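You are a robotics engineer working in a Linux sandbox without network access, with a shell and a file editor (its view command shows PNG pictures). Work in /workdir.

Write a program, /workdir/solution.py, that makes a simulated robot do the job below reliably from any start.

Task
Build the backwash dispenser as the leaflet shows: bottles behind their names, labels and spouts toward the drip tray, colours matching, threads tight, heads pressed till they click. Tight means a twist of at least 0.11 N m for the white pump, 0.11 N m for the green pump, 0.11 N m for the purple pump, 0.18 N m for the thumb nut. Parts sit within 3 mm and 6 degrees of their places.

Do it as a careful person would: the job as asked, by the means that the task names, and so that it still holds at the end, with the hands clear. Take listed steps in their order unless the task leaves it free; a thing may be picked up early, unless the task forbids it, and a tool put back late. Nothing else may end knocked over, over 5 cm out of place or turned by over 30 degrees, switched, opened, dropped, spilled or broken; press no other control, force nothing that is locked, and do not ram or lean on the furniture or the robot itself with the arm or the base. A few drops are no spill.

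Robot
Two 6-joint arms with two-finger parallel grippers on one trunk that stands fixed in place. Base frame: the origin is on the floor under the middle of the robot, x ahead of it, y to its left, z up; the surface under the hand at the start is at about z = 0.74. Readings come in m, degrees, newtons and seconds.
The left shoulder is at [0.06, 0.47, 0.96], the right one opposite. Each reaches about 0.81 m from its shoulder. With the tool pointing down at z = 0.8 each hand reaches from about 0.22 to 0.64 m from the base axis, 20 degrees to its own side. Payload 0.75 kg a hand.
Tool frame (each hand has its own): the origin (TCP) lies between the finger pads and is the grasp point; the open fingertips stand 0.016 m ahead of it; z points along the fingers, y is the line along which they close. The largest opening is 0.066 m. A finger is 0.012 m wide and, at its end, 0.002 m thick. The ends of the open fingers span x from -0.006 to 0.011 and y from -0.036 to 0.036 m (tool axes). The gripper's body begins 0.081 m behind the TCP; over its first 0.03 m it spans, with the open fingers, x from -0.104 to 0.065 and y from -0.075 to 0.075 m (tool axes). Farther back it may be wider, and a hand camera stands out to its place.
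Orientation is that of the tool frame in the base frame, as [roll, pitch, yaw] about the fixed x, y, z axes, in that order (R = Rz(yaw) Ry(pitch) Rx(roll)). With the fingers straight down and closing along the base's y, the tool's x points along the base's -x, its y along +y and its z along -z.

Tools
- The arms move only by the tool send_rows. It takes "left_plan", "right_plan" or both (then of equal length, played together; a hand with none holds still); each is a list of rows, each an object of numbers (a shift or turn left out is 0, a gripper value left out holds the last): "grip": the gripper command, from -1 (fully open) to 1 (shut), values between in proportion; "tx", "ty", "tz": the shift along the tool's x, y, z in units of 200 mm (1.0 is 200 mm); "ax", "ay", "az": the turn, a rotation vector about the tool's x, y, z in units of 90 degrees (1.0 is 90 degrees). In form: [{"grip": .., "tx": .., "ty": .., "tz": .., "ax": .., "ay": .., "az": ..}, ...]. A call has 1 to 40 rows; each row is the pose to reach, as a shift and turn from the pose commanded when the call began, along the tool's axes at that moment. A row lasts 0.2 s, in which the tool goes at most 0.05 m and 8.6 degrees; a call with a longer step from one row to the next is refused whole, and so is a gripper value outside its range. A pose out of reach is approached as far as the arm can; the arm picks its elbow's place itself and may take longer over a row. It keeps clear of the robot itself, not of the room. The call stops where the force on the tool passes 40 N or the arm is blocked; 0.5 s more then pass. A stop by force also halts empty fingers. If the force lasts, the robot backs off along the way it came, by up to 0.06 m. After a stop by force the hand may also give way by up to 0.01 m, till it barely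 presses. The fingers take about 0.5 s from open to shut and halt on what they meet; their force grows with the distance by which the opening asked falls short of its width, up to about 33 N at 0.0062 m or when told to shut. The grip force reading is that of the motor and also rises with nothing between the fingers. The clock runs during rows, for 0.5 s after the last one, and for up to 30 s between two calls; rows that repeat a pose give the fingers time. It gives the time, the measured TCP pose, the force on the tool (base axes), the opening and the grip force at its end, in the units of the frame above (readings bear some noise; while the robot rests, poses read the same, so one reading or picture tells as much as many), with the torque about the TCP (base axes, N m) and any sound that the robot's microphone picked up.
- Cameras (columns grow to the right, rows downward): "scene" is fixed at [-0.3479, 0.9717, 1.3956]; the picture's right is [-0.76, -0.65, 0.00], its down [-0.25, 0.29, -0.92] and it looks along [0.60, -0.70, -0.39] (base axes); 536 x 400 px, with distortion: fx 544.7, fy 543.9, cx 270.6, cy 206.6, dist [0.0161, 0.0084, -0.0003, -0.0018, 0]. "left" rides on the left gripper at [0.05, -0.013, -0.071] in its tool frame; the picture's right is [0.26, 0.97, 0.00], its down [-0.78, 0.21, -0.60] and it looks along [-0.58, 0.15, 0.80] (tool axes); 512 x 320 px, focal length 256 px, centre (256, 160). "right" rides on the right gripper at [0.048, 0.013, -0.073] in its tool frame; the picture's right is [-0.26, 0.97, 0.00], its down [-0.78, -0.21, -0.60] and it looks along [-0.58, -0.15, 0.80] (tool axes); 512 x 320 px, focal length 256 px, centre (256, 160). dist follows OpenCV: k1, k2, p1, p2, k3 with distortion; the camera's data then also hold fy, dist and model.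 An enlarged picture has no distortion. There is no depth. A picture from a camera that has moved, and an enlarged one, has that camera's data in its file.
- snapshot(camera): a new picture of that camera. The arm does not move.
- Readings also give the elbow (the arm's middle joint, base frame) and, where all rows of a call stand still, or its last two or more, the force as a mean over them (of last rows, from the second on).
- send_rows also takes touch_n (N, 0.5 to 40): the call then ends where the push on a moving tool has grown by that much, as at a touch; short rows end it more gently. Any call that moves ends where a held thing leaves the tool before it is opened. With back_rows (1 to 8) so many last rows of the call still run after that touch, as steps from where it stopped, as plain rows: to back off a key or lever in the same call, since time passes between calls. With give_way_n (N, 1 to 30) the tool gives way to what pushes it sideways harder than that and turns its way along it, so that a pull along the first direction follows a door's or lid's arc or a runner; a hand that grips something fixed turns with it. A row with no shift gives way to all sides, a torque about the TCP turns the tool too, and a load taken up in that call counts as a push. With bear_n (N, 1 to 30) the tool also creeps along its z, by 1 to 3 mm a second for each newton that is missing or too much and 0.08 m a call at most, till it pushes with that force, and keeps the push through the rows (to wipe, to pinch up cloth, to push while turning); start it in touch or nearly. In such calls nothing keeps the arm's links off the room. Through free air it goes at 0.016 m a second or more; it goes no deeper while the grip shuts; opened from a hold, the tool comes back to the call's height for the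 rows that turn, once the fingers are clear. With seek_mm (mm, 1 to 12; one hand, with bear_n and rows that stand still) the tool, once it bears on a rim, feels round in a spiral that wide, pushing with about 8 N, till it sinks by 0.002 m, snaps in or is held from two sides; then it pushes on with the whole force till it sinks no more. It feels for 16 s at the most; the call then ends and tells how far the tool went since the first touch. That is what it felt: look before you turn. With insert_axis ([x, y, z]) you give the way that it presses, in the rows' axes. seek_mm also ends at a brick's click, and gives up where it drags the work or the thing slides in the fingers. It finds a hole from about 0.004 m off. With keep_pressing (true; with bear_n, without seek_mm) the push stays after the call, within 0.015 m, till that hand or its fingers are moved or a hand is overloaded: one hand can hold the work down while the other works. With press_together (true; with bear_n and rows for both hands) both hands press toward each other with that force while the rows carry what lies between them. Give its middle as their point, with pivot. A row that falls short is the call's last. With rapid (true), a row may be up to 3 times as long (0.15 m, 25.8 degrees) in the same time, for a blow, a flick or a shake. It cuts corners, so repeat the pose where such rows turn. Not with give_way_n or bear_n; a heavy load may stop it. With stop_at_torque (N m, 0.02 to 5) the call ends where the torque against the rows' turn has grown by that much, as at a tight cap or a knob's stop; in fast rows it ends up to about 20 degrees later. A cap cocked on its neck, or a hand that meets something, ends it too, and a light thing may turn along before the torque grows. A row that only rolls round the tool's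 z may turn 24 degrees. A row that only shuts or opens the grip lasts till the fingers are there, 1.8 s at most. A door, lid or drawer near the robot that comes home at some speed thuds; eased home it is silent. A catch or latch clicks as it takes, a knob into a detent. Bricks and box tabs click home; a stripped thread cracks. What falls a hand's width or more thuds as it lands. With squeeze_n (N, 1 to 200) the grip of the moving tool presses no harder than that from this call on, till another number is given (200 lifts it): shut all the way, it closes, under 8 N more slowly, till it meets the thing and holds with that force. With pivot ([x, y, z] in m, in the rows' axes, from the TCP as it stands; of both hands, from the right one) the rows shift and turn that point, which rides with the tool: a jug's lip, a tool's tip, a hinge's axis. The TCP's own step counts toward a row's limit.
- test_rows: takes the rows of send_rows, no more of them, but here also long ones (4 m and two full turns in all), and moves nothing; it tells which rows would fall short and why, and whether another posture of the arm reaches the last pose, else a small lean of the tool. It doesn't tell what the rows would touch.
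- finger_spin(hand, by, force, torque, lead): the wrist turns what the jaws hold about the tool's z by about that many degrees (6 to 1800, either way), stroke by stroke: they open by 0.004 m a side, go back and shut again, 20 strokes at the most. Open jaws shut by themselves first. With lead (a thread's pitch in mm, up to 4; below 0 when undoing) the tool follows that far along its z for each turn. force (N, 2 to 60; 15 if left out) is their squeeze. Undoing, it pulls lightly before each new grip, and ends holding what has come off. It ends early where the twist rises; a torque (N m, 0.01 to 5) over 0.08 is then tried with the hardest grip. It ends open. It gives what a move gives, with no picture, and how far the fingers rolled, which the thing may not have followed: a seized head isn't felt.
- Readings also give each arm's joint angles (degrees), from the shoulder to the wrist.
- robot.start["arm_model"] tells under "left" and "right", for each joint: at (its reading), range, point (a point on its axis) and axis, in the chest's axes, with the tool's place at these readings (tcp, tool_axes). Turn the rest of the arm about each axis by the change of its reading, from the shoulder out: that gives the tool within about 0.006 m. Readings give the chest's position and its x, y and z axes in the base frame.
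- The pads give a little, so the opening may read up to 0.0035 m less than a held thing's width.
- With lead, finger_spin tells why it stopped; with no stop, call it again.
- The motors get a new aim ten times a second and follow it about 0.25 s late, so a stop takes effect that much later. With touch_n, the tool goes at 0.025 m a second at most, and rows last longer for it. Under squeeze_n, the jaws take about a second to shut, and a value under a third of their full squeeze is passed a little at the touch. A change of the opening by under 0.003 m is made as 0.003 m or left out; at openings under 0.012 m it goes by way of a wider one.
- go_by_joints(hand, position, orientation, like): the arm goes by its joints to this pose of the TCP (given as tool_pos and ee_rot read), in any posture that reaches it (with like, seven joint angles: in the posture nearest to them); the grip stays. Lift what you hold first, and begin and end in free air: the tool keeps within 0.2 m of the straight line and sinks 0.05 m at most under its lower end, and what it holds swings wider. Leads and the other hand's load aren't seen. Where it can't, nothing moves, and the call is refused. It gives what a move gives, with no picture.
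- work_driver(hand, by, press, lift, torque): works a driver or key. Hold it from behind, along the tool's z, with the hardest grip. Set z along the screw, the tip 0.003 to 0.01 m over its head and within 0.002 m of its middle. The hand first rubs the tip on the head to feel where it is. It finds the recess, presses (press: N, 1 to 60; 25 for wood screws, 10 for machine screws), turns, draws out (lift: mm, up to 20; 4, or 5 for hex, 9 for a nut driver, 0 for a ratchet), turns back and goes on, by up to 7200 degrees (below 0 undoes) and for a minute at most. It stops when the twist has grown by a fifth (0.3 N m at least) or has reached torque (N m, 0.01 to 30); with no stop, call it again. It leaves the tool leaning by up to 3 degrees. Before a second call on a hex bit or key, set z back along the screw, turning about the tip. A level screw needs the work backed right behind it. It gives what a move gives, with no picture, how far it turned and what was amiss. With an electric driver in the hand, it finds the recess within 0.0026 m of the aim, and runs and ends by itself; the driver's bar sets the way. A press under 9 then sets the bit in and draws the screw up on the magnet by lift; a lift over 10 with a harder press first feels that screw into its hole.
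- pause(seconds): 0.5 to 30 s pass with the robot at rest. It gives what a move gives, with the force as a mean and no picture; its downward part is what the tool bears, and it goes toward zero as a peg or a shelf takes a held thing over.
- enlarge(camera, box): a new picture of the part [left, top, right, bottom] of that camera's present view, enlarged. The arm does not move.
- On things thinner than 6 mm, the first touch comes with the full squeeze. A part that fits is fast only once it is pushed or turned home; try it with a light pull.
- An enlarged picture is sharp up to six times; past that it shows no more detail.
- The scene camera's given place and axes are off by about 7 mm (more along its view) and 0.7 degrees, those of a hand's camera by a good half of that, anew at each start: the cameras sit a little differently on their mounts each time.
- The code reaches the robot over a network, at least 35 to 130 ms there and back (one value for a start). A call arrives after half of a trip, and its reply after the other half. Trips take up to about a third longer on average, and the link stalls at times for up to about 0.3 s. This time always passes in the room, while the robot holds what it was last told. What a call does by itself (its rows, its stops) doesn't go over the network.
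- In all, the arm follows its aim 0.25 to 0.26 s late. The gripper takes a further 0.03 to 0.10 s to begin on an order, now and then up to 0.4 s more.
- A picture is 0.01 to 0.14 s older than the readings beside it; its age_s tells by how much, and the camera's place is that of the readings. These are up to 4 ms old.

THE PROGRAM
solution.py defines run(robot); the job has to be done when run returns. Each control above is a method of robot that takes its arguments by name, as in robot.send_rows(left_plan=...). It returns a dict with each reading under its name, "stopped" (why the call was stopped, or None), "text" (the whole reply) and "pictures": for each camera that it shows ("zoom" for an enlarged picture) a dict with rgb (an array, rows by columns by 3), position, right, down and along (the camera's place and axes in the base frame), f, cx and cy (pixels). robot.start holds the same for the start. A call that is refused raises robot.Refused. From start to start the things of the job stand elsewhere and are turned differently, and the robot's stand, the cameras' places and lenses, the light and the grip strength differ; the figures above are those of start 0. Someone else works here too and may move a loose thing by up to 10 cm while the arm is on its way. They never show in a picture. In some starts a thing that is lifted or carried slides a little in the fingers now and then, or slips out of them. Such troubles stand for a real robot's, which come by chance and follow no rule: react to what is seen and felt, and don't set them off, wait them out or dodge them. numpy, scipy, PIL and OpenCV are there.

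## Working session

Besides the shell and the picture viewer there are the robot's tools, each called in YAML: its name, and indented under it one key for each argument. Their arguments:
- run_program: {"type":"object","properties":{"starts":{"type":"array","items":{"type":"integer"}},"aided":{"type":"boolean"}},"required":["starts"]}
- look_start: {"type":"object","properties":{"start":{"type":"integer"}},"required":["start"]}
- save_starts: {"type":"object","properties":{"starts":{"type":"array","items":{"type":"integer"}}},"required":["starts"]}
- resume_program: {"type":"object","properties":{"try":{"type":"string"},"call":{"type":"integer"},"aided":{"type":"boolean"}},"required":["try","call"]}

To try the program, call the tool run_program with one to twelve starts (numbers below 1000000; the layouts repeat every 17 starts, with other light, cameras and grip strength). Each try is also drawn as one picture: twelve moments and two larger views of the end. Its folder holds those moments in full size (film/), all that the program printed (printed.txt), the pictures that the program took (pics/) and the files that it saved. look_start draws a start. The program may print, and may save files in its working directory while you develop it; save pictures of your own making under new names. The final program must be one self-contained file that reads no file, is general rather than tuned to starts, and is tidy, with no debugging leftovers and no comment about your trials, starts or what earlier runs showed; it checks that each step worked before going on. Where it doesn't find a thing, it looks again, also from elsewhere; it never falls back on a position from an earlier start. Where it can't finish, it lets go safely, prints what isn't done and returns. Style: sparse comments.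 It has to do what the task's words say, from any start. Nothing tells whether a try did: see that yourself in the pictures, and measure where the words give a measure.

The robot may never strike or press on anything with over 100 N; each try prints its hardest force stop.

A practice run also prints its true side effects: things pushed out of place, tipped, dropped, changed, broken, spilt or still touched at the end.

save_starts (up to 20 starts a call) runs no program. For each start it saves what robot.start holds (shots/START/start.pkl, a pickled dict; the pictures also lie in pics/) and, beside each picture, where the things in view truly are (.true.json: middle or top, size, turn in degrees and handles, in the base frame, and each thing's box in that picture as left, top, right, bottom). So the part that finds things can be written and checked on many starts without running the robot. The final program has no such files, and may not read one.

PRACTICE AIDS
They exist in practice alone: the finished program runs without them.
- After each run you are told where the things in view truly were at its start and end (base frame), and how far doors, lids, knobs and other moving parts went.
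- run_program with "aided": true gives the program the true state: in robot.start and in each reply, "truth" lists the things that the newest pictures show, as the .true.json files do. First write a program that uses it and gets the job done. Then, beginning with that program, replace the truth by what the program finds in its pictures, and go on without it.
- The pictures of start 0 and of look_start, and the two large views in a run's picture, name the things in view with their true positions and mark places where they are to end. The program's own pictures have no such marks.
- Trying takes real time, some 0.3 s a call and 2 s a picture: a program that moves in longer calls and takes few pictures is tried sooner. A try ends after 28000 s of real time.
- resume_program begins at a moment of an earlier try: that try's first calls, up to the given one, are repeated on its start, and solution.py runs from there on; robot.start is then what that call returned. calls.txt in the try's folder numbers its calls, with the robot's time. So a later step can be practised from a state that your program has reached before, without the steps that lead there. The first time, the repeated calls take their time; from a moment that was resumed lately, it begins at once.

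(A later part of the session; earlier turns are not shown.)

```bash
cd /workdir && cat src/h_find.py; cat exp/full.py; grep -n "def restore" -A22 exp/dev.py; ls runs/038_start158/state*
```

```text
# ---------------------------------------------------------------- finding things

# For each kind: the tint of its bulk, that patch's height, least width and greatest distance from the middle (mm),
# and the step and period of the turns to try.
LOOKS = dict(holder=(WOOD, 105, 18, 90, 6, 180), bottle=(AMBER, 70, 25, 45, 10, 90),
             bar=(WHITE, 22, 20, 130, 3, 180), tray=(DARK, 10, 25, 95, 4, 180), grid=(WHITE | DARK, 12, 20, 95, 4, 180),
             pump=(OWN, 20, 13, 16, 6, 360), head=(OWN, 14, 12, 12, 12, 360), nut=(BRASS, 12, 10, 14, 360, 360))
SMALL, ROUND = ('pump', 'head', 'nut'), ('pump', 'nut')
OVERTURNED = {kind: shift(z=z * MM) @ turn(EX, 180) for kind, z in dict(nut=21.6, head=31, bottle=95).items()}
LABELS = dict(white=((-0.04, 0.07), 0.055), green=((-0.29, -0.15), 0.15), purple=((0.13, 0.5), 0.22))


def grounded(shape, T):
    return shift(z=-apply(T, shape.corners)[:, 2].min()) @ T


def restings(part):
    """How a thing may lie, with its bulk over the origin."""
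    if part.kind == 'pump':
        lying = [(17, 83), (17, 91), (17, 101), (29, 76)] + part.fallen * [(19, 114), (22, 128), (26, 143)]
        return [shift(z=z * MM) @ turn(EY, tilt) @ shift(z=-10 * MM) for z, tilt in lying]
    sides = dict(bottle=[turn(EY, 90)], nut=[turn(EY, tilt) for tilt in (39, 90, 180)],
                 head=[turn(EY, -19), turn(EX, 180)] + [turn(EX, 83 * k) @ turn(EZ, 13 * k) for k in (-1, 1)])
    bulk = shift(z=-part.shape.middle[2])
    return ([shift(z=z * MM) for z in ((14, 0) if part.kind == 'bar' else (0,))]
            + [grounded(part.shape, T @ bulk) for T in part.fallen * sides.get(part.kind, [])])


def looseness(part):
    spin = 0.01 if part.kind in ROUND else 5
    return spread(4, (5, 5, spin)) if part.kind == 'pump' or part.fallen else spread((4, 4, 0.2), (0.1, 0.1, spin))


def overlap(a, b):
    """How deep two bodies reach into each other, in mm."""
    if norm(a.middle - b.middle) > a.shape.radius + b.shape.radius + 0.01:
        return -10.0
    return -min(u.shape.distance(apply(inv(u.T) @ v.T, v.shape.points)).min() for u, v in ((a, b), (b, a))) / MM


def silhouette(pic, bodies):
    mask = np.zeros(pic.size[::-1], np.uint8)
    for body in bodies:
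        for hull in body.shape.hulls:
            X = apply(body.T, hull)
            if pic.local(X)[:, 2].max() > 0:
                cv2.fillConvexPoly(mask, cv2.convexHull(np.clip(pic.project(X), -3e4, 3e4).astype(np.int32)), 1)
    return cv2.dilate(mask, np.ones((7, 7))) > 0


class World(Bearings):
    """Knows where the things are; self.things holds those that are found."""

    def __init__(self, robot):
        super().__init__(robot)
        kinds = ['holder', 'bottle', 'bottle', 'bottle', 'tray', 'grid', 'bar', 'nut', 'nut']
        self.parts = [Part(kind, np.eye(4)) for kind in kinds]
        self.parts += [Part(kind, np.eye(4), colour) for colour in reversed(TINTS) for kind in ('pump', 'head')]
        self.names = Node(np.eye(4), self.stand, SHAPES['names'])
        self.rough = set()

    def all(self, kind, colour=None):
        return [part for part in self.parts if part.kind == kind and colour in (None, part.colour)]

    def missing(self):
        return [part for part in self.parts if part not in self.things]

    def loose(self):
        return [part for part in self.parts if part in self.things and not part.parent]

    def solids(self, part):
        return [b for b in self.things if b is not part and b.kind not in ('leaflet', 'rest')]

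    def seeds(self, arm, wide, part):
        """Places where the picture shows enough of the part's colour and no known thing accounts for it."""
        tint, height, width, reach = LOOKS[part.kind][:4]
        beneath = ['stand', 'tray', 'holder'] * (part.kind in SMALL)
        if part.fallen and not tint & DARK:
            beneath += ['stand', 'tray', 'grid', 'rest'] + ['bar'] * (part.colour != 'white')
        beneath += ['pump', 'head'] * (part.kind == 'nut')
        known = [arm.fingers] + [self.names] * (not part.fallen) + [b for b in self.things if b.kind not in beneath]
        X = wide.lift(np.dstack(np.meshgrid(*map(np.arange, wide.size))), TABLE + height * MM)
        mask = (wide.tints & (tint or TINTS[part.colour]) > 0) & ~silhouette(wide, known) & (self.inland(X) > -0.02)
        mask &= norm(X - wide.camera.p) < 0.6
        mask = cv2.morphologyEx(mask.astype(np.uint8), cv2.MORPH_CLOSE, np.ones((5, 5)))
        thick = 2 * cv2.distanceTransform(np.pad(mask, 1), cv2.DIST_L2, 3)[1:-1, 1:-1] * wide.local(X)[..., 2] / wide.f
        merit = np.where(thick > width * MM, np.minimum(thick / (width * MM), 2.2) + thick, 0)
        if part.colour == 'white':
            merit *= np.exp(2 * wide.shades[..., 2])
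        for _ in range(3):
            if merit.max() > 0:
                seed = X.reshape(-1, 3)[merit.argmax()]
                merit[norm(X - seed) < max(1.3 * reach, 25) * MM] = 0
                yield seed
        if part.fallen and wide.inside(wide.project(np.r_[part.p[:2], TABLE])):
            yield np.r_[part.p[:2], TABLE + height * MM]

    def guesses(self, wide, part, seed):
        """Poses in which the part would show at the seed."""
        step, period = LOOKS[part.kind][4:]
        for z in (0, 11, 20, 30, 114) if part.fallen else (0,):
            p = np.r_[wide.lift(wide.project(seed), seed[2] + z * MM)[:2], TABLE + z * MM]
            if not z or min(b.shape.distance(apply(inv(b.T), [p]))[0] for b in self.solids(part)) < part.shape.radius / 2:
                for T in restings(part):
                    yaws = range(0, period, step) if abs(T[2, 2]) > 0.99 else range(0, 360, min(step, 15))
                    yield from (flat(*p, yaw) @ T for yaw in yaws)

    def coloured(self, wide, part):
        """The share of the part that shows its colours; zero if the table or another part's colour shows instead."""
        X = apply(part.T, part.shape.spots)
        shown, tints = wide.shows(X, self.bodies(part)), wide.at(wide.tints, X)
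        votes = {colour: (tints & tint > 0)[shown & (part.shape.tints == OWN)].sum() for colour, tint in TINTS.items()}
        bare = (tints == BARE)[shown].sum() > (0.3 if part.kind in SMALL else 0.12) * shown.sum()
        if bare or max(votes.values()) > votes.get(part.colour, 0):
            return 0
        return (tints & part.tints > 0)[shown].sum() / max(shown.sum(), 1)

    def likeness(self, wide, part, fit):
        """How far edges and colours bear a part out; zero if they, or its place, speak against it."""
        colours = self.coloured(wide, part)
        in_view = wide.shows(apply(part.T, part.shape.edges[::4, :3]), self.bodies(part)).mean()
        if fit.score(part) < 0.74 or colours < 0.35 or in_view < 0.5 or norm(part.middle - wide.camera.p) > 0.75:
            return 0
        pushed = [b for b in self.loose() if part.fallen and (part.kind not in SMALL or b.colour != part.colour)]
        sunk = max(overlap(part, b) / (3 if b in pushed else 1) for b in self.solids(part))
        buried = (TABLE - apply(part.T, part.shape.corners)[:, 2].min()) / MM
        if sunk > 8 or buried > 20 or self.inland(part.middle) < -0.07:
            return 0
        if part.kind == 'bar' and not part.fallen:
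            rests = [b for b in self.things if b.kind == 'rest']
            on_rest = all((np.abs(apply(inv(b.T), part.p)[:2]) < (0.03, 0.1)).all() for b in rests)
            if on_rest != (part.p[2] > TABLE + 7 * MM):
                return 0
        return max(fit.score(part) + 0.3 * colours - 0.015 * part.fallen * max(abs(max(sunk, buried)) - 3, 0), 0)

    def locate(self, arm, wide, part, poses, reach):
        """Tries the poses, each slid by up to some mm, and keeps the best if the pictures bear it out."""
        others, hand, best = self.bodies(part), arm.hand.rel, (0, 0, part.T)
        found = search(wide, part, poses, reach, others, 2 if part.kind in SMALL else 4, 3)
        found = [T for score, T in found if score > max(0.3, found[0][0] - 0.08)]
        if not found:
            return False
        pics = arm.enlarge(wide, np.vstack([apply(T, part.shape.corners) for T in found])) or [wide]
        if part.kind not in SMALL:
            step = 1.5 * MM / norm(part.shape.corners[:, :2]).max() / DEG
            poses = [about(apply(T, part.shape.middle), turn(EZ, k * step)) @ T for T in found for k in range(-4, 5)]
            found = [T for _, T in search(pics[0], part, poses, 9, others, 1.2, 4)]
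        if part.fallen and part.kind in OVERTURNED:
            found += [T @ OVERTURNED[part.kind] for T in found]
            found += [about(apply(T, part.shape.middle), turn(axis, angle)) @ T
                      for T in found for axis in (EX, EY, EZ) for angle in pm(0.2 / part.shape.radius)]
        for part.T in found:
            for span in (6, 2.5):
                fit = Fit(pics, [part], {part: looseness(part), arm.hand: spread((1, 1, 2.5), 0.3)}, others, span,
                          {arm.hand: hand})
            likeness = self.likeness(wide, part, fit)
            best = max(best, (likeness * fit.seen.get(part, 0) ** (0.15 * part.fallen), likeness, part.T), key=lambda b: b[0])
            arm.hand.rel = hand
        _, likeness, part.T = best
        if likeness:
            whole = wide.shows(apply(part.T, part.shape.spots), [arm.fingers]).all()
            near = norm(wide.camera.p - part.middle) < 0.42
            (self.rough.discard if whole and near and likeness > 1.05 else self.rough.add)(part)
        return likeness > 0

    def discover(self, arm, wide):
        failed = set()
        for part in self.missing():
            for seed in () if repr(part) in failed else self.seeds(arm, wide, part):
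                if self.locate(arm, wide, part, list(self.guesses(wide, part, seed)), LOOKS[part.kind][3]):
                    self.rough.update(b for b in self.loose() if part.fallen and overlap(part, b) > -8)
                    self.things.append(part)
                    break
            else:
                failed.add(repr(part))
        self.read_labels(wide)

    def lose(self, part):
        self.things.remove(part)
        part.attach(None)
        if part.kind == 'bottle':
            part.shape, part.colour, part.faces = SHAPES['bottle'], None, {0, 1, 2, 3}

    def survey(self, near=None):
        """Looks over the bench, from ever new places, till nothing is missing."""
        X = apply(self.bench, [(x, y, 0.015) for x in np.arange(-0.26, 0.3, 0.03) for y in np.arange(-0.6, 0.61, 0.03)])

        def around(point):
            return np.exp(-(norm((X - point)[:, :2]) / 0.13) ** 2)
        weights = np.ones(len(X)) if near is None else 0.004 + around(near)
        for view in itertools.count():
            missing = self.missing()
            if not missing or (view > 23 and missing == self.all('holder')):
                self.parts = [part for part in self.parts if part not in missing]
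                self.floor = TABLE
                return
            if view == 32:
                raise Trouble(f'cannot find: {missing}')
            self.floor = TABLE + (0.13 if any(part.shape.hi[2] > 0.1 for part in missing) else 0.06)
            if view == 3 and near is not None:
                self.rough.update(p for p in self.loose() if norm((p.middle - near)[:2]) < 0.12)
            if view in (10, 20):
                weights = np.sqrt(weights)
                for part in missing:
                    part.fallen |= view > 10 and near is not None and part.kind != 'holder'
                for part in [p for p in self.loose() if p.kind in SMALL and (view > 10 or p in self.rough)]:
                    if not self.recheck(part):
                        weights += around(part.middle)
            targets = X[self.chance.choice(len(X), 9, p=weights / weights.sum())]
            views = [(self.vantage(arm, X, weights * (0.6 if arm in self.parked else 1), targets,
                                   (0.33 if view < 12 else 0.26,), self.things), arm) for arm in self.arms]
            (_, q), arm = max(views, key=lambda v: v[0][0])
            self.go(arm, q)
            wide = arm.picture()
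            self.discover(arm, wide)
            c = wide.local(X)
            seen = arm.sees(c) * np.minimum(0.33 / norm(c), 1) ** 2
            weights *= 1 - seen * np.where(hidden(arm.camera.p, X, self.things), 0.35, 0.8)

    def view(self, part):
        """Takes a wide picture from where the part shows best."""
        X = apply(part.T, part.shape.middle + 1.25 * (part.shape.points[::7] - part.shape.middle))
        X[:, 2] = np.maximum(X[:, 2], TABLE + 0.01)
        far = 0.18 + part.shape.radius * 0.8
        targets = part.middle + self.chance.normal(0, (0.02, 0.02, 0), (2, 3))

        def wish(Q, C):
            """A new place, and not from straight above, where metal glares."""
            return np.minimum(0.7 + np.abs(Q - arm.q).max(1) / 100, np.where(unit(C[:, :3, 3] - part.middle)[:, 2] > 0.93, 0.7, 1))
        views = []
        for arm in self.arms:
            views.append((self.vantage(arm, X, 0.85 if arm in self.parked else 1, targets, far * np.array([1, 1.3, 1.7]),
                                       self.solids(part), far, wish), arm))
        (_, q), arm = max(views, key=lambda v: v[0][0])
        self.go(arm, q)
        return arm, arm.picture()

    def recheck(self, part):
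        arm, wide = self.view(part)
        poses = [about(part.middle, turn(EZ, k * LOOKS[part.kind][4])) @ part.T for k in (-1, 0, 1)]
        if self.locate(arm, wide, part, poses, LOOKS[part.kind][3] * 0.6 + 20 if part in self.rough else 20):
            self.read_labels(wide)
            return True
        self.lose(part)
        self.discover(arm, wide)
        return False

    def inspect(self, part):
        """Looks closely at a part that lies on the bench, and for it if it is gone."""
        for _ in range(3):
            if part in self.things and self.recheck(part):
                return
            self.survey(part.middle)

    def regain(self):
        for part in self.missing():
            self.survey(part.middle)

    def label(self, bottle, face):
        """Points on the label if it is on this face, and the way the face looks."""
        F = bottle.T @ turn(EZ, 90 * face)
        return apply(F, np.array([(-27.5, y, z) for z in range(23, 75, 7) for y in range(-10, 11, 5)]) * MM), -F[:3, 0]

    def read_labels(self, wide):
        bottles = [bottle for bottle in self.all('bottle') if bottle in self.things]
        for bottle in bottles:
            if bottle.shape is SHAPES['labelled']:
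                continue
            probe = Node(bottle.T, None, bottle.shape)
            for span in (8, 3):
                fit = Fit([wide], [probe], {probe: spread((5, 5, 1), (0.3, 0.3, 1))}, self.bodies(bottle), span)
            for face in range(4) if fit.score(probe) > 0.6 else ():
                X, normal = self.label(probe, face)
                shown = wide.shows(X, self.bodies(bottle))
                if shown.mean() > 0.4 and unit(wide.camera.p - X.mean(0)) @ normal > 0.22:
                    shades = wide.at(wide.shades, X[shown])
                    r, b, _ = np.median(shades[shades[:, 2] >= np.median(shades[:, 2])], axis=0)
                    for colour, (hue, slack) in LABELS.items():
                        if norm(np.subtract((r, b), hue)) < slack and self.all('bottle', colour) in ([], [bottle]):
                            bottle.colour, bottle.faces, bottle.shape = colour, {face}, SHAPES['labelled']
                    sure = len(bottles) == 3 and norm(wide.camera.p - bottle.middle) < 0.4
                    if r > 0.03 and b < 0.05 and sure and len(bottle.faces) > 1:
                        bottle.faces.discard(face)
            if len(bottle.faces) == 1:
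                bottle.T, bottle.faces = bottle.T @ turn(EZ, 90 * bottle.faces.pop()), {0}
        unread = [bottle for bottle in self.all('bottle') if not bottle.colour]
        if len(unread) == 1:
            unread[0].colour, = set(LABELS) - {bottle.colour for bottle in self.all('bottle')}

    def seek_label(self, bottle):
        """Looks at the faces not yet seen; tells whether the label is known after that."""
        for face in list(bottle.faces) * 2:
            if face in bottle.faces and not (bottle.colour and len(bottle.faces) == 1):
                X, normal = self.label(bottle, face)
                targets = X.mean(0) + self.chance.normal(0, 0.04, (4, 3))
                views = [(self.vantage(arm, X, 1 / len(X), targets, (0.17, 0.22, 0.3), self.things, 0.3,
                                       lambda Q, C: np.clip(unit(C[:, :3, 3] - X.mean(0)) @ normal - 0.25, 0, 0.3)), arm)
                         for arm in self.arms]
                (gain, q), arm = max(views, key=lambda v: v[0][0])
                if gain > 0.005:
                    self.go(arm, q)
                    self.read_labels(arm.picture())
        return bottle.colour and len(bottle.faces) == 1

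    def explore(self):
        self.calibrate()
        self.bench = self.stand.T
        self.bounds = self.stand.p[1] - 0.55, self.stand.p[1] + 0.7
        self.survey()
        outermost = min(apply(part.T, part.shape.corners)[:, 1].min() for part in self.parts)
        self.bounds = min(self.bounds[0], outermost - 0.13), self.bounds[1]
        for part in self.parts:
            if part in self.rough:
                self.inspect(part)
        bar, = self.all('bar')
        self.things.append(Part('rest', flat(*bar.p[:2], TABLE, yaw_of(bar.T))))
import builtins
def print(*a):
    log('PRINT', *a)
    if sys.exc_info()[0] and not issubclass(sys.exc_info()[0], Trouble): log(traceback.format_exc())
    if sys.exc_info()[0]:
        log(' < '.join(f.name for f in traceback.extract_tb(sys.exc_info()[2])[::-1] if f.name != 'g'))
        D.troubles += 1
        if D.troubles > D.most: raise SystemExit('too many troubles')
D.troubles, D.most = 0, 7
_persist = Job.persist
def persist(self, step, *a):
    name = getattr(step, '__name__', '')
    r = _persist(self, step, *a)
    log('STEP', name, a if a and isinstance(a[0], Part) else '', r, a and isinstance(a[0], Part) and truth_of(a[0]), 'clock', self.link.reading['clock'], 'real %.0f' % (time.time() - D.t0)); checkpoint(self)
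    return r
Job.persist = persist
@guarded
def run(robot):
    D.w = Job(robot); D.w.build()
72:def restore(cls, robot, file=None):
73-    fresh = file is None
74-    if fresh: file = '/workdir/states/%s.pkl' % os.getcwd().split('start')[-1]
75-    S = pickle.load(open(file, 'rb'))
76-    class R:
77-        start = dict(S['reading'], pictures=pickle.load(open('/workdir/shots/0/start.pkl', 'rb'))['pictures'])
78-        def __getattr__(self, k): return getattr(robot, k)
79-    w = D.w = cls(robot if fresh else R()); nodes = [Part(k[0], np.eye(4)) for k in S['nodes']]
80-    def deref(r): return None if r is None else nodes[r] if isinstance(r, int) else w.arms[r == 'right'].pinch
81-    for b, (kind, lab, parent, v) in zip(nodes, S['nodes']):
82-        vars(b).update(v); b.parent = deref(parent)
83-        if lab: b.shape = SHAPES['labelled']
84-    w.things, w.parts = nodes[:S['things']], [nodes[i] for i in S['parts']]; w.stand, w.leaflet = nodes[:2]; w.names.parent = w.stand
85-    vars(w).update(S['world']); w.parked = [a for a in w.arms if a.name in S['parked']]; D.truth, D.n = S['truth'], S['n']
86-    vars(w).update(S.get('extra', {}))
87-    for a, T in zip(w.arms, S.get('pinch', [])): a.pinch.rel = T
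88-    for a, (held, mount, v) in zip(w.arms, S['arms']):
89-        if fresh: v = {k: v[k] for k in ('errors', 'casts', 'view', 'bias')}; w.parked = []; D.n = 0
90-        vars(a).update(v); a.camera.rel = mount; a.held = deref(held); a.update()
91-    for a in w.arms if fresh else (): w.travel(a, a.parking); a.reset(a.q); w.parked = list(w.arms)
92-    return w
runs/038_start158/state00149.pkl
runs/038_start158/state00203.pkl
runs/038_start158/state00331.pkl
runs/038_start158/state00378.pkl
```

```bash
cd /workdir && sed -n 110,314p src/e_arm.py; ls -t exp | head; sed -n 1,71p exp/dev.py
```

```text
        T = turn(unit(np.cross(T[:3, 2], EZ)), max(angle(T[:3, 2], EZ) - slack, 0)) @ T
        return self.joints(shift(*X - apply(T, self.held.shape.middle)) @ T @ inv(self.load))

    def model(self):
        return self.fk(self.q + self.offsets(self.q))

    def trust_sight(self):
        T, M = self.hand.rel, self.model()
        self.fix = np.r_[T[:3, 3] - M[:3, 3], rvec(T[:3, :3] @ M[:3, :3].T)]

    def trust_joints(self):
        self.fix = np.zeros(6)
        self.update()

    def update(self):
        def get(key):
            return np.array(self.link.reading[f'{self.name}_{key}'], float)
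        self.read = frame(Rotation.from_euler('xyz', get('ee_rot'), degrees=True).as_matrix(), get('tool_pos'))
        self.q = self.ik(self.read)
        self.flipped = get('joint angles')[5] < 0
        self.gap, self.force, self.torque = get('finger_gap') / MM, get('contact_force'), get('wrist_torque')
        self.hand.rel = self.pose(self.q)
        self.fingers.shape = finger_shape(round(float(self.gap)), 0.8)

    def rest_here(self):
        self.command, self.bias, self.taut = self.fk(self.q + SAG), SAG.copy(), np.zeros(6)

    def rebase(self):
        """Puts what the bias has learnt down to an error in the reckoned command, which adds up from row to row."""
        self.command, self.bias = self.fk(self.ik(self.command) + SAG - self.bias), SAG.copy()

    def send(self, poses, gap=None, **options):
        """Plays commanded poses; gives the reason if the robot stopped short."""
        poses = [T for A, B in zip([self.command] + poses, poses) for T in steps(A, B, 48, 8.3)]
        for i in range(0, len(poses), 40):
            rows = [dict(zip(('tx', 'ty', 'tz', 'ax', 'ay', 'az'),
                             (twist(inv(self.command) @ T) / np.repeat([0.2, np.pi / 2], 3)).round(7).tolist()))
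                    for T in poses[i:i + 40]]
            if gap is not None:
                rows[0]['grip'] = float(np.clip(1 - 2 * gap / WIDEST, -1, 1))
            reply = self.link.call('send_rows', **{self.name + '_plan': rows}, **options)
            stopped = reply['stopped']
            self.command = poses[i:i + 40][-1]
            if not stopped and 'out of reach' in reply['text']:
                stopped, self.astray = 'out of reach', True
            if stopped:
                self.rest_here()
            if self.held and gap is None and self.empty:
                raise Trouble(f'the {self.held} slipped out')
            if stopped:
                return stopped

    def grip(self, gap, squeeze=200, rows=1):
        self.send([self.command] * rows, gap, squeeze_n=squeeze)

    def follow(self, way, speed=1.0, free=True, rest=0, **options):
        """Goes through joint readings, leading each joint by what friction and weight take off it."""
        aims, last = [self.ik(self.command)], self.q
        learning = min(0.4 + np.abs(way[-1] - last).max() / 15, 1)
        for q in way:
            self.taut = np.clip(self.taut + (q - last) / 0.12, -1, 1)
            aims.append(q + self.bias + self.taut * PLAY)
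            last = q
        aims = np.array(aims)
        s = np.linspace(0, len(way), 4 * len(way) + int(np.abs(np.diff(aims, axis=0)).sum() / 3) + 1)

        def at(s):
            return [self.fk(q) for q in np.array([np.interp(s, range(len(aims)), a) for a in aims.T]).T]
        fine = at(s)
        d = np.array([twist(inv(A) @ B) for A, B in zip(fine, fine[1:])])
        time = np.r_[0, np.cumsum(np.maximum(norm(d[:, :3]) / 0.04, norm(d[:, 3:]) / (7.5 * DEG)))]
        n = int(time[-1] / speed) + 1
        pace = np.r_[0.35, 0.7, np.ones(n - 2), 0.7, 0.35] if n > 3 else np.ones(n)
        poses = at(np.interp(np.cumsum(pace) / pace.sum() * time[-1], time, s))
        stopped = self.send(poses[:-1] + [fine[-1]] * (1 + rest), **options)
        if free and not stopped:
            self.bias += learning * (np.clip(aims[-1] - self.q - self.taut * PLAY, -4, 4) - self.bias)
        return stopped

    def relax(self):
        """Takes the strain off whatever the hand holds."""
        self.bias, self.taut = SAG.copy(), np.zeros(6)
        self.follow([self.q], 0.3, free=False)

    def slide(self, T, speed=0.25, via=(), **options):
        way = self.joints([S for A, B in zip([self.hand.T, *via], [*via, T]) for S in steps(A, B, 8, 4)])
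        if np.abs(np.diff(np.vstack([self.q, way]), axis=0)).max() > 45 or way[:, 2].min() < 20:
            raise Trouble(f'the {self.name} arm cannot get there')
        stopped = self.follow(way, speed, **options)
        self.rebase()
        return stopped

    def miss(self, T, point):
        """What takes the hand to T: the shift of a point of it and a turn, in the room's axes."""
        H = self.hand.T
        return np.r_[apply(T, point) - apply(H, point), rvec(T[:3, :3] @ H[:3, :3].T)]

    def jacobian(self, point):
        return np.array([self.miss(self.pose(self.q + 0.01 * d), point) / 0.01 for d in np.eye(6)]).T

    def edge(self, T, scale, point):
        """One short step toward T that spares joints which would first have to take up their play."""
        miss, J, best = self.miss(T, point) / scale, self.jacobian(point) / scale[:, None], None
        for use in itertools.product((0, 1), repeat=3):
            use = np.r_[use, 1, 1, 1]
            A = J * use
            step = np.linalg.solve(A.T @ A + 0.02 * np.eye(6), A.T @ miss)
            doubt = use * (0.05 + 0.15 * PLAY * (1 - self.taut * np.sign(step)))
            cost = ((miss - A @ step) ** 2).sum() + ((J * doubt) ** 2).sum()
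            if best is None or cost < best[0]:
                best = cost, step
        return self.follow([self.q + best[1]])

    def settle(self, T, scale, point=(0, 0, 0), tries=5):
        for _ in range(tries):
            if np.abs(self.miss(T, point) / scale).max() < 1 or self.edge(T, scale, point):
                break
        return np.abs(self.miss(T, point) / scale).max() < 1

    def sink(self, T, scale, point, step=3 * MM, patience=4):
        """Lowers the hand to T in short steps, keeping it right over T; tells whether nothing held it up."""
        lowest, stalled, bias = np.inf, 0, self.bias.copy()
        while stalled <= patience:
            miss = self.miss(T, point)
            height = -miss[2]
            if height < 0.8 * MM:
                return True
            stalled += 1
            if height < lowest - 0.3 * step:
                lowest, stalled, bias = height, 0, self.bias.copy()
            down = step if np.abs(miss / scale)[:2].max() < 1.5 else 0.4 * step
            if self.edge(shift(z=max(height - down, -MM)) @ T, scale, point):
                break
        self.bias = bias
        return False

    def wiggle(self, T, point, force, radius=0.0, yaw=0.0, rows=36):
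        """Presses straight down while the hand spirals round the upright through T, and comes back to it."""
        J, scale, miss = self.jacobian(point), margins(0.3, (1.5, 1.5, 0.2)), self.miss(T, point) * (1, 1, 0, 1, 1, 1)
        steer = np.linalg.pinv(J / scale[:, None] * (1, 0, 1, 1, 1, 1), 1e-3) / scale
        poses, last = [], self.q
        for k in range(1, rows + 1):
            reach = radius * MM * np.interp(k / rows, (0, 0.85, 1), (0.2, 1, 0))
            d = reach * np.cos(0.7 * k), reach * np.sin(0.7 * k), 0, 0, 0, yaw * DEG * np.sin(k * 4 * np.pi / rows)
            q = self.q + steer @ (miss + d) - J[2] * force * min(k / 3, 1) / STIFF
            self.taut, last = np.clip(self.taut + (q - last) / 0.12, -1, 1), q
            poses.append(self.fk(q + self.bias + self.taut * PLAY))
        return self.send(poses)

    def reset(self, q):
        """Goes by the joints, so that the wrist is bent the usual way and the command is within reach."""
        T = self.fk(q)
        like = np.insert(q * (-self.side, 1, 1, -self.side, 1, -self.side), 2, 0)
        self.link.call('go_by_joints', hand=self.name, position=T[:3, 3].tolist(), like=like.tolist(),
                       orientation=Rotation.from_matrix(T[:3, :3]).as_euler('xyz', degrees=True).tolist())
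        self.astray = False
        self.rest_here()

    def map_view(self, wide):
        u = np.mgrid[4:wide.size[0]:8, 4:wide.size[1]:8].transpose(1, 2, 0)
        X = self.camera.p + 0.3 * wide.rays(u.reshape(-1, 2))
        free = ~hidden(self.camera.p, X, [self.fingers], grow=1.5 * MM).reshape(u.shape[:2])
        self.view = free & wide.inside(u, 10), wide.f / 8, wide.centre / 8

    def sees(self, c):
        """Whether points, given in the camera's axes, show in the picture past the open fingers."""
        free, f, centre = self.view
        u = np.clip(c[..., :2] / np.maximum(c[..., 2:], 1e-4) * f + centre, 0, np.array(free.shape) - 1).astype(int)
        return free[u[..., 0], u[..., 1]]

    def picture(self, box=None):
        if box is not None:
            reply = self.link.call('enlarge', camera=self.name, box=[int(v) for v in box])
            return Picture(reply['pictures']['zoom'], self.camera)
        wide = Picture(self.link.call('snapshot', camera=self.name)['pictures'][self.name], self.camera)
        if self.casts:
            wide.classify(np.median(self.casts, axis=0))
        return wide

    def enlarge(self, wide, X, most=4.0):
        """A closer picture of the points X, in a list; none if they fill the wide one."""
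        u = np.clip(wide.project(X), 0, wide.size)
        share = max((np.ptp(u, axis=0) / wide.size).max() + 0.06, 1 / most)
        if share > 0.75:
            return []
        half = share * wide.size / 2
        middle = np.clip((u.min(0) + u.max(0)) / 2, half, wide.size - half)
        return [self.picture([*middle - half, *middle + half])]


class Link:
    def __init__(self, robot):
        self.robot, self.reading, self.heard = robot, dict(robot.start), ''
        self.arms = [Arm(self, 'left'), Arm(self, 'right')]

    def call(self, name, **arguments):
        try:
            reply = getattr(self.robot, name)(**arguments)
        except self.robot.Refused as refusal:
            raise Trouble(f'{name} was refused: {refusal}')
        self.reading.update({key: value for key, value in reply.items() if key != 'pictures'})
        self.heard += str(reply.get('heard') or '')
        for arm in self.arms:
            arm.update()
        return reply
dev.py
full.py
spies.py
drops.py
e13.py
e15.py
e12.py
e14.py
e10.py
e11.py


# ======================================================================== DEV HARNESS
import pickle, sys, time, traceback, os, builtins
np.set_printoptions(precision=2, suppress=True, linewidth=200)
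cv2.setNumThreads(1)
class D: f = None; n = 0; truth = {}; calls = []; w = None; t0 = 0; save = True; edges = False
def log(*a):
    if D.f is None: D.f = open('out.txt', 'w', buffering=1)
    builtins.print('[%d]' % D.n, *a, file=D.f)
def ps(T): return '%s yaw %.1f tilt %.1f' % ((T[:3, 3] / MM).round(1), yaw_of(T), tilt_of(T))
def tw(d): return '%s mm %s deg' % ((d[:3] / MM).round(2), (d[3:] / DEG).round(2))
def kind_of(name):
    for k in ('holder', 'head', 'pump', 'stand', 'bottle', 'tray', 'grid', 'nut'):
        if k in name: return k
    return 'bar' if name == 'locking bar' else None
def colour_of(name):
    return dict(white='white', green='green', purple='purple', shampoo='white', conditioner='green', toner='purple').get(name.split()[0])
def true_pose(t):
    k = kind_of(t['name']); T = flat(*t['centre'][:2], t['foot_top_z'][0], t['yaw'] + 90)
    return T @ shift(0.0165) if k == 'head' else T
def note_truth(L):
    for t in L or []:
        key = t['name']
        if 'nut' in key:
            old = [k for k in D.truth if 'nut' in k and norm(np.subtract(D.truth[k]['centre'], t['centre'])) < 0.02]
            key = old[0] if old else 'thumb nut %d' % len(D.truth)
        D.truth[key] = dict(t, n=D.n)
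_call = Link.call
def call(self, name, **a):
    D.n += 1
    cmd = {arm.name: [arm.ik(arm.command @ untwist(np.array([r.get(k, 0) for k in ('tx', 'ty', 'tz', 'ax', 'ay', 'az')]) * np.repeat([0.2, np.pi / 2], 3))) for r in a[arm.name + '_plan']] for arm in self.arms if arm.name + '_plan' in a}
    r = _call(self, name, **a)
    note_truth(r.get('truth'))
    D.calls.append(dict(n=D.n, name=name, cmd=cmd, q={arm.name: arm.q for arm in self.arms}, opt={k: (len(v) if 'plan' in k else v) for k, v in a.items()}, **{k: v for k, v in r.items() if k not in ('pictures', 'truth')}))
    if r.get('stopped') or r.get('heard'): log('   *', name, (r.get('stopped') or '')[:90], r.get('heard'))
    return r
Link.call = call
def state():
    return [(b.kind, b.colour, b.T) for b in D.w.things]
_picture = Arm.picture
def picture(self, box=None):
    p = _picture(self, box); p.n = D.n
    if D.save:
        pickle.dump(dict(jpg=cv2.imencode('.jpg', p.rgb[..., ::-1], [cv2.IMWRITE_JPEG_QUALITY, 97, cv2.IMWRITE_JPEG_SAMPLING_FACTOR, cv2.IMWRITE_JPEG_SAMPLING_FACTOR_444])[1], f=p.f, cx=p.centre[0] + .5, cy=p.centre[1] + .5, box=box,
            arm=self.name, q=self.q, gap=self.gap, H=self.hand.T, mount=self.camera.rel, things=state(), truth=self.link.reading.get('truth'),
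            held=self.held and D.w.things.index(self.held)), open('p%05d%s.pkl' % (D.n, 'w' if box is None else 'z'), 'wb'))
    return p
Arm.picture = picture
def spy(cls, name, show=lambda r, *a, **k: r):
    f = getattr(cls, name)
    def g(*a, **k):
        r = f(*a, **k); log(name, show(r, *a, **k)); return r
    g.__name__ = name; setattr(cls, name, g)
def guarded(main):
    def run(robot):
        D.t0 = time.time(); note_truth(robot.start.get('truth'))
        try: main(robot)
        except BaseException: log(traceback.format_exc()); builtins.print(traceback.format_exc().splitlines()[-1])
        log('end: real %.0f s, cpu %.0f s, clock %s' % (time.time() - D.t0, time.process_time(), D.calls and D.calls[-1].get('clock')))
        pickle.dump(dict(calls=D.calls, truth=D.truth), open('log.pkl', 'wb'))
    return run
def checkpoint(w):
    """state to go on from with resume_program (call number in the file name)"""
    nodes = w.things + [p for p in w.parts if p not in w.things]
    def ref(n): return None if n is None else nodes.index(n) if n in nodes else 'left' if n is w.arms[0].pinch else 'right'
    S = dict(nodes=[(b.kind, b.shape is SHAPES['labelled'], ref(b.parent), {k: v for k, v in vars(b).items() if k not in ('shape', 'parent')}) for b in nodes],
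             things=len(w.things), parts=[nodes.index(p) for p in w.parts], world={k: getattr(w, k) for k in ('bench', 'bounds', 'floor')}, truth=D.truth, n=D.n,
             pinch=[a.pinch.rel for a in w.arms], extra={k: getattr(w, k) for k in ('holder_trail',) if hasattr(w, k)}, parked=[a.name for a in w.parked], reading={k: v for k, v in w.link.reading.items() if k not in ('pictures', 'truth')},
             arms=[(ref(a.held), a.camera.rel, {k: v for k, v in vars(a).items() if k not in ('link', 'held') and not isinstance(v, Node)}) for a in w.arms])
    pickle.dump(S, open('state%05d.pkl' % D.n, 'wb')); log('checkpoint', D.n)
```

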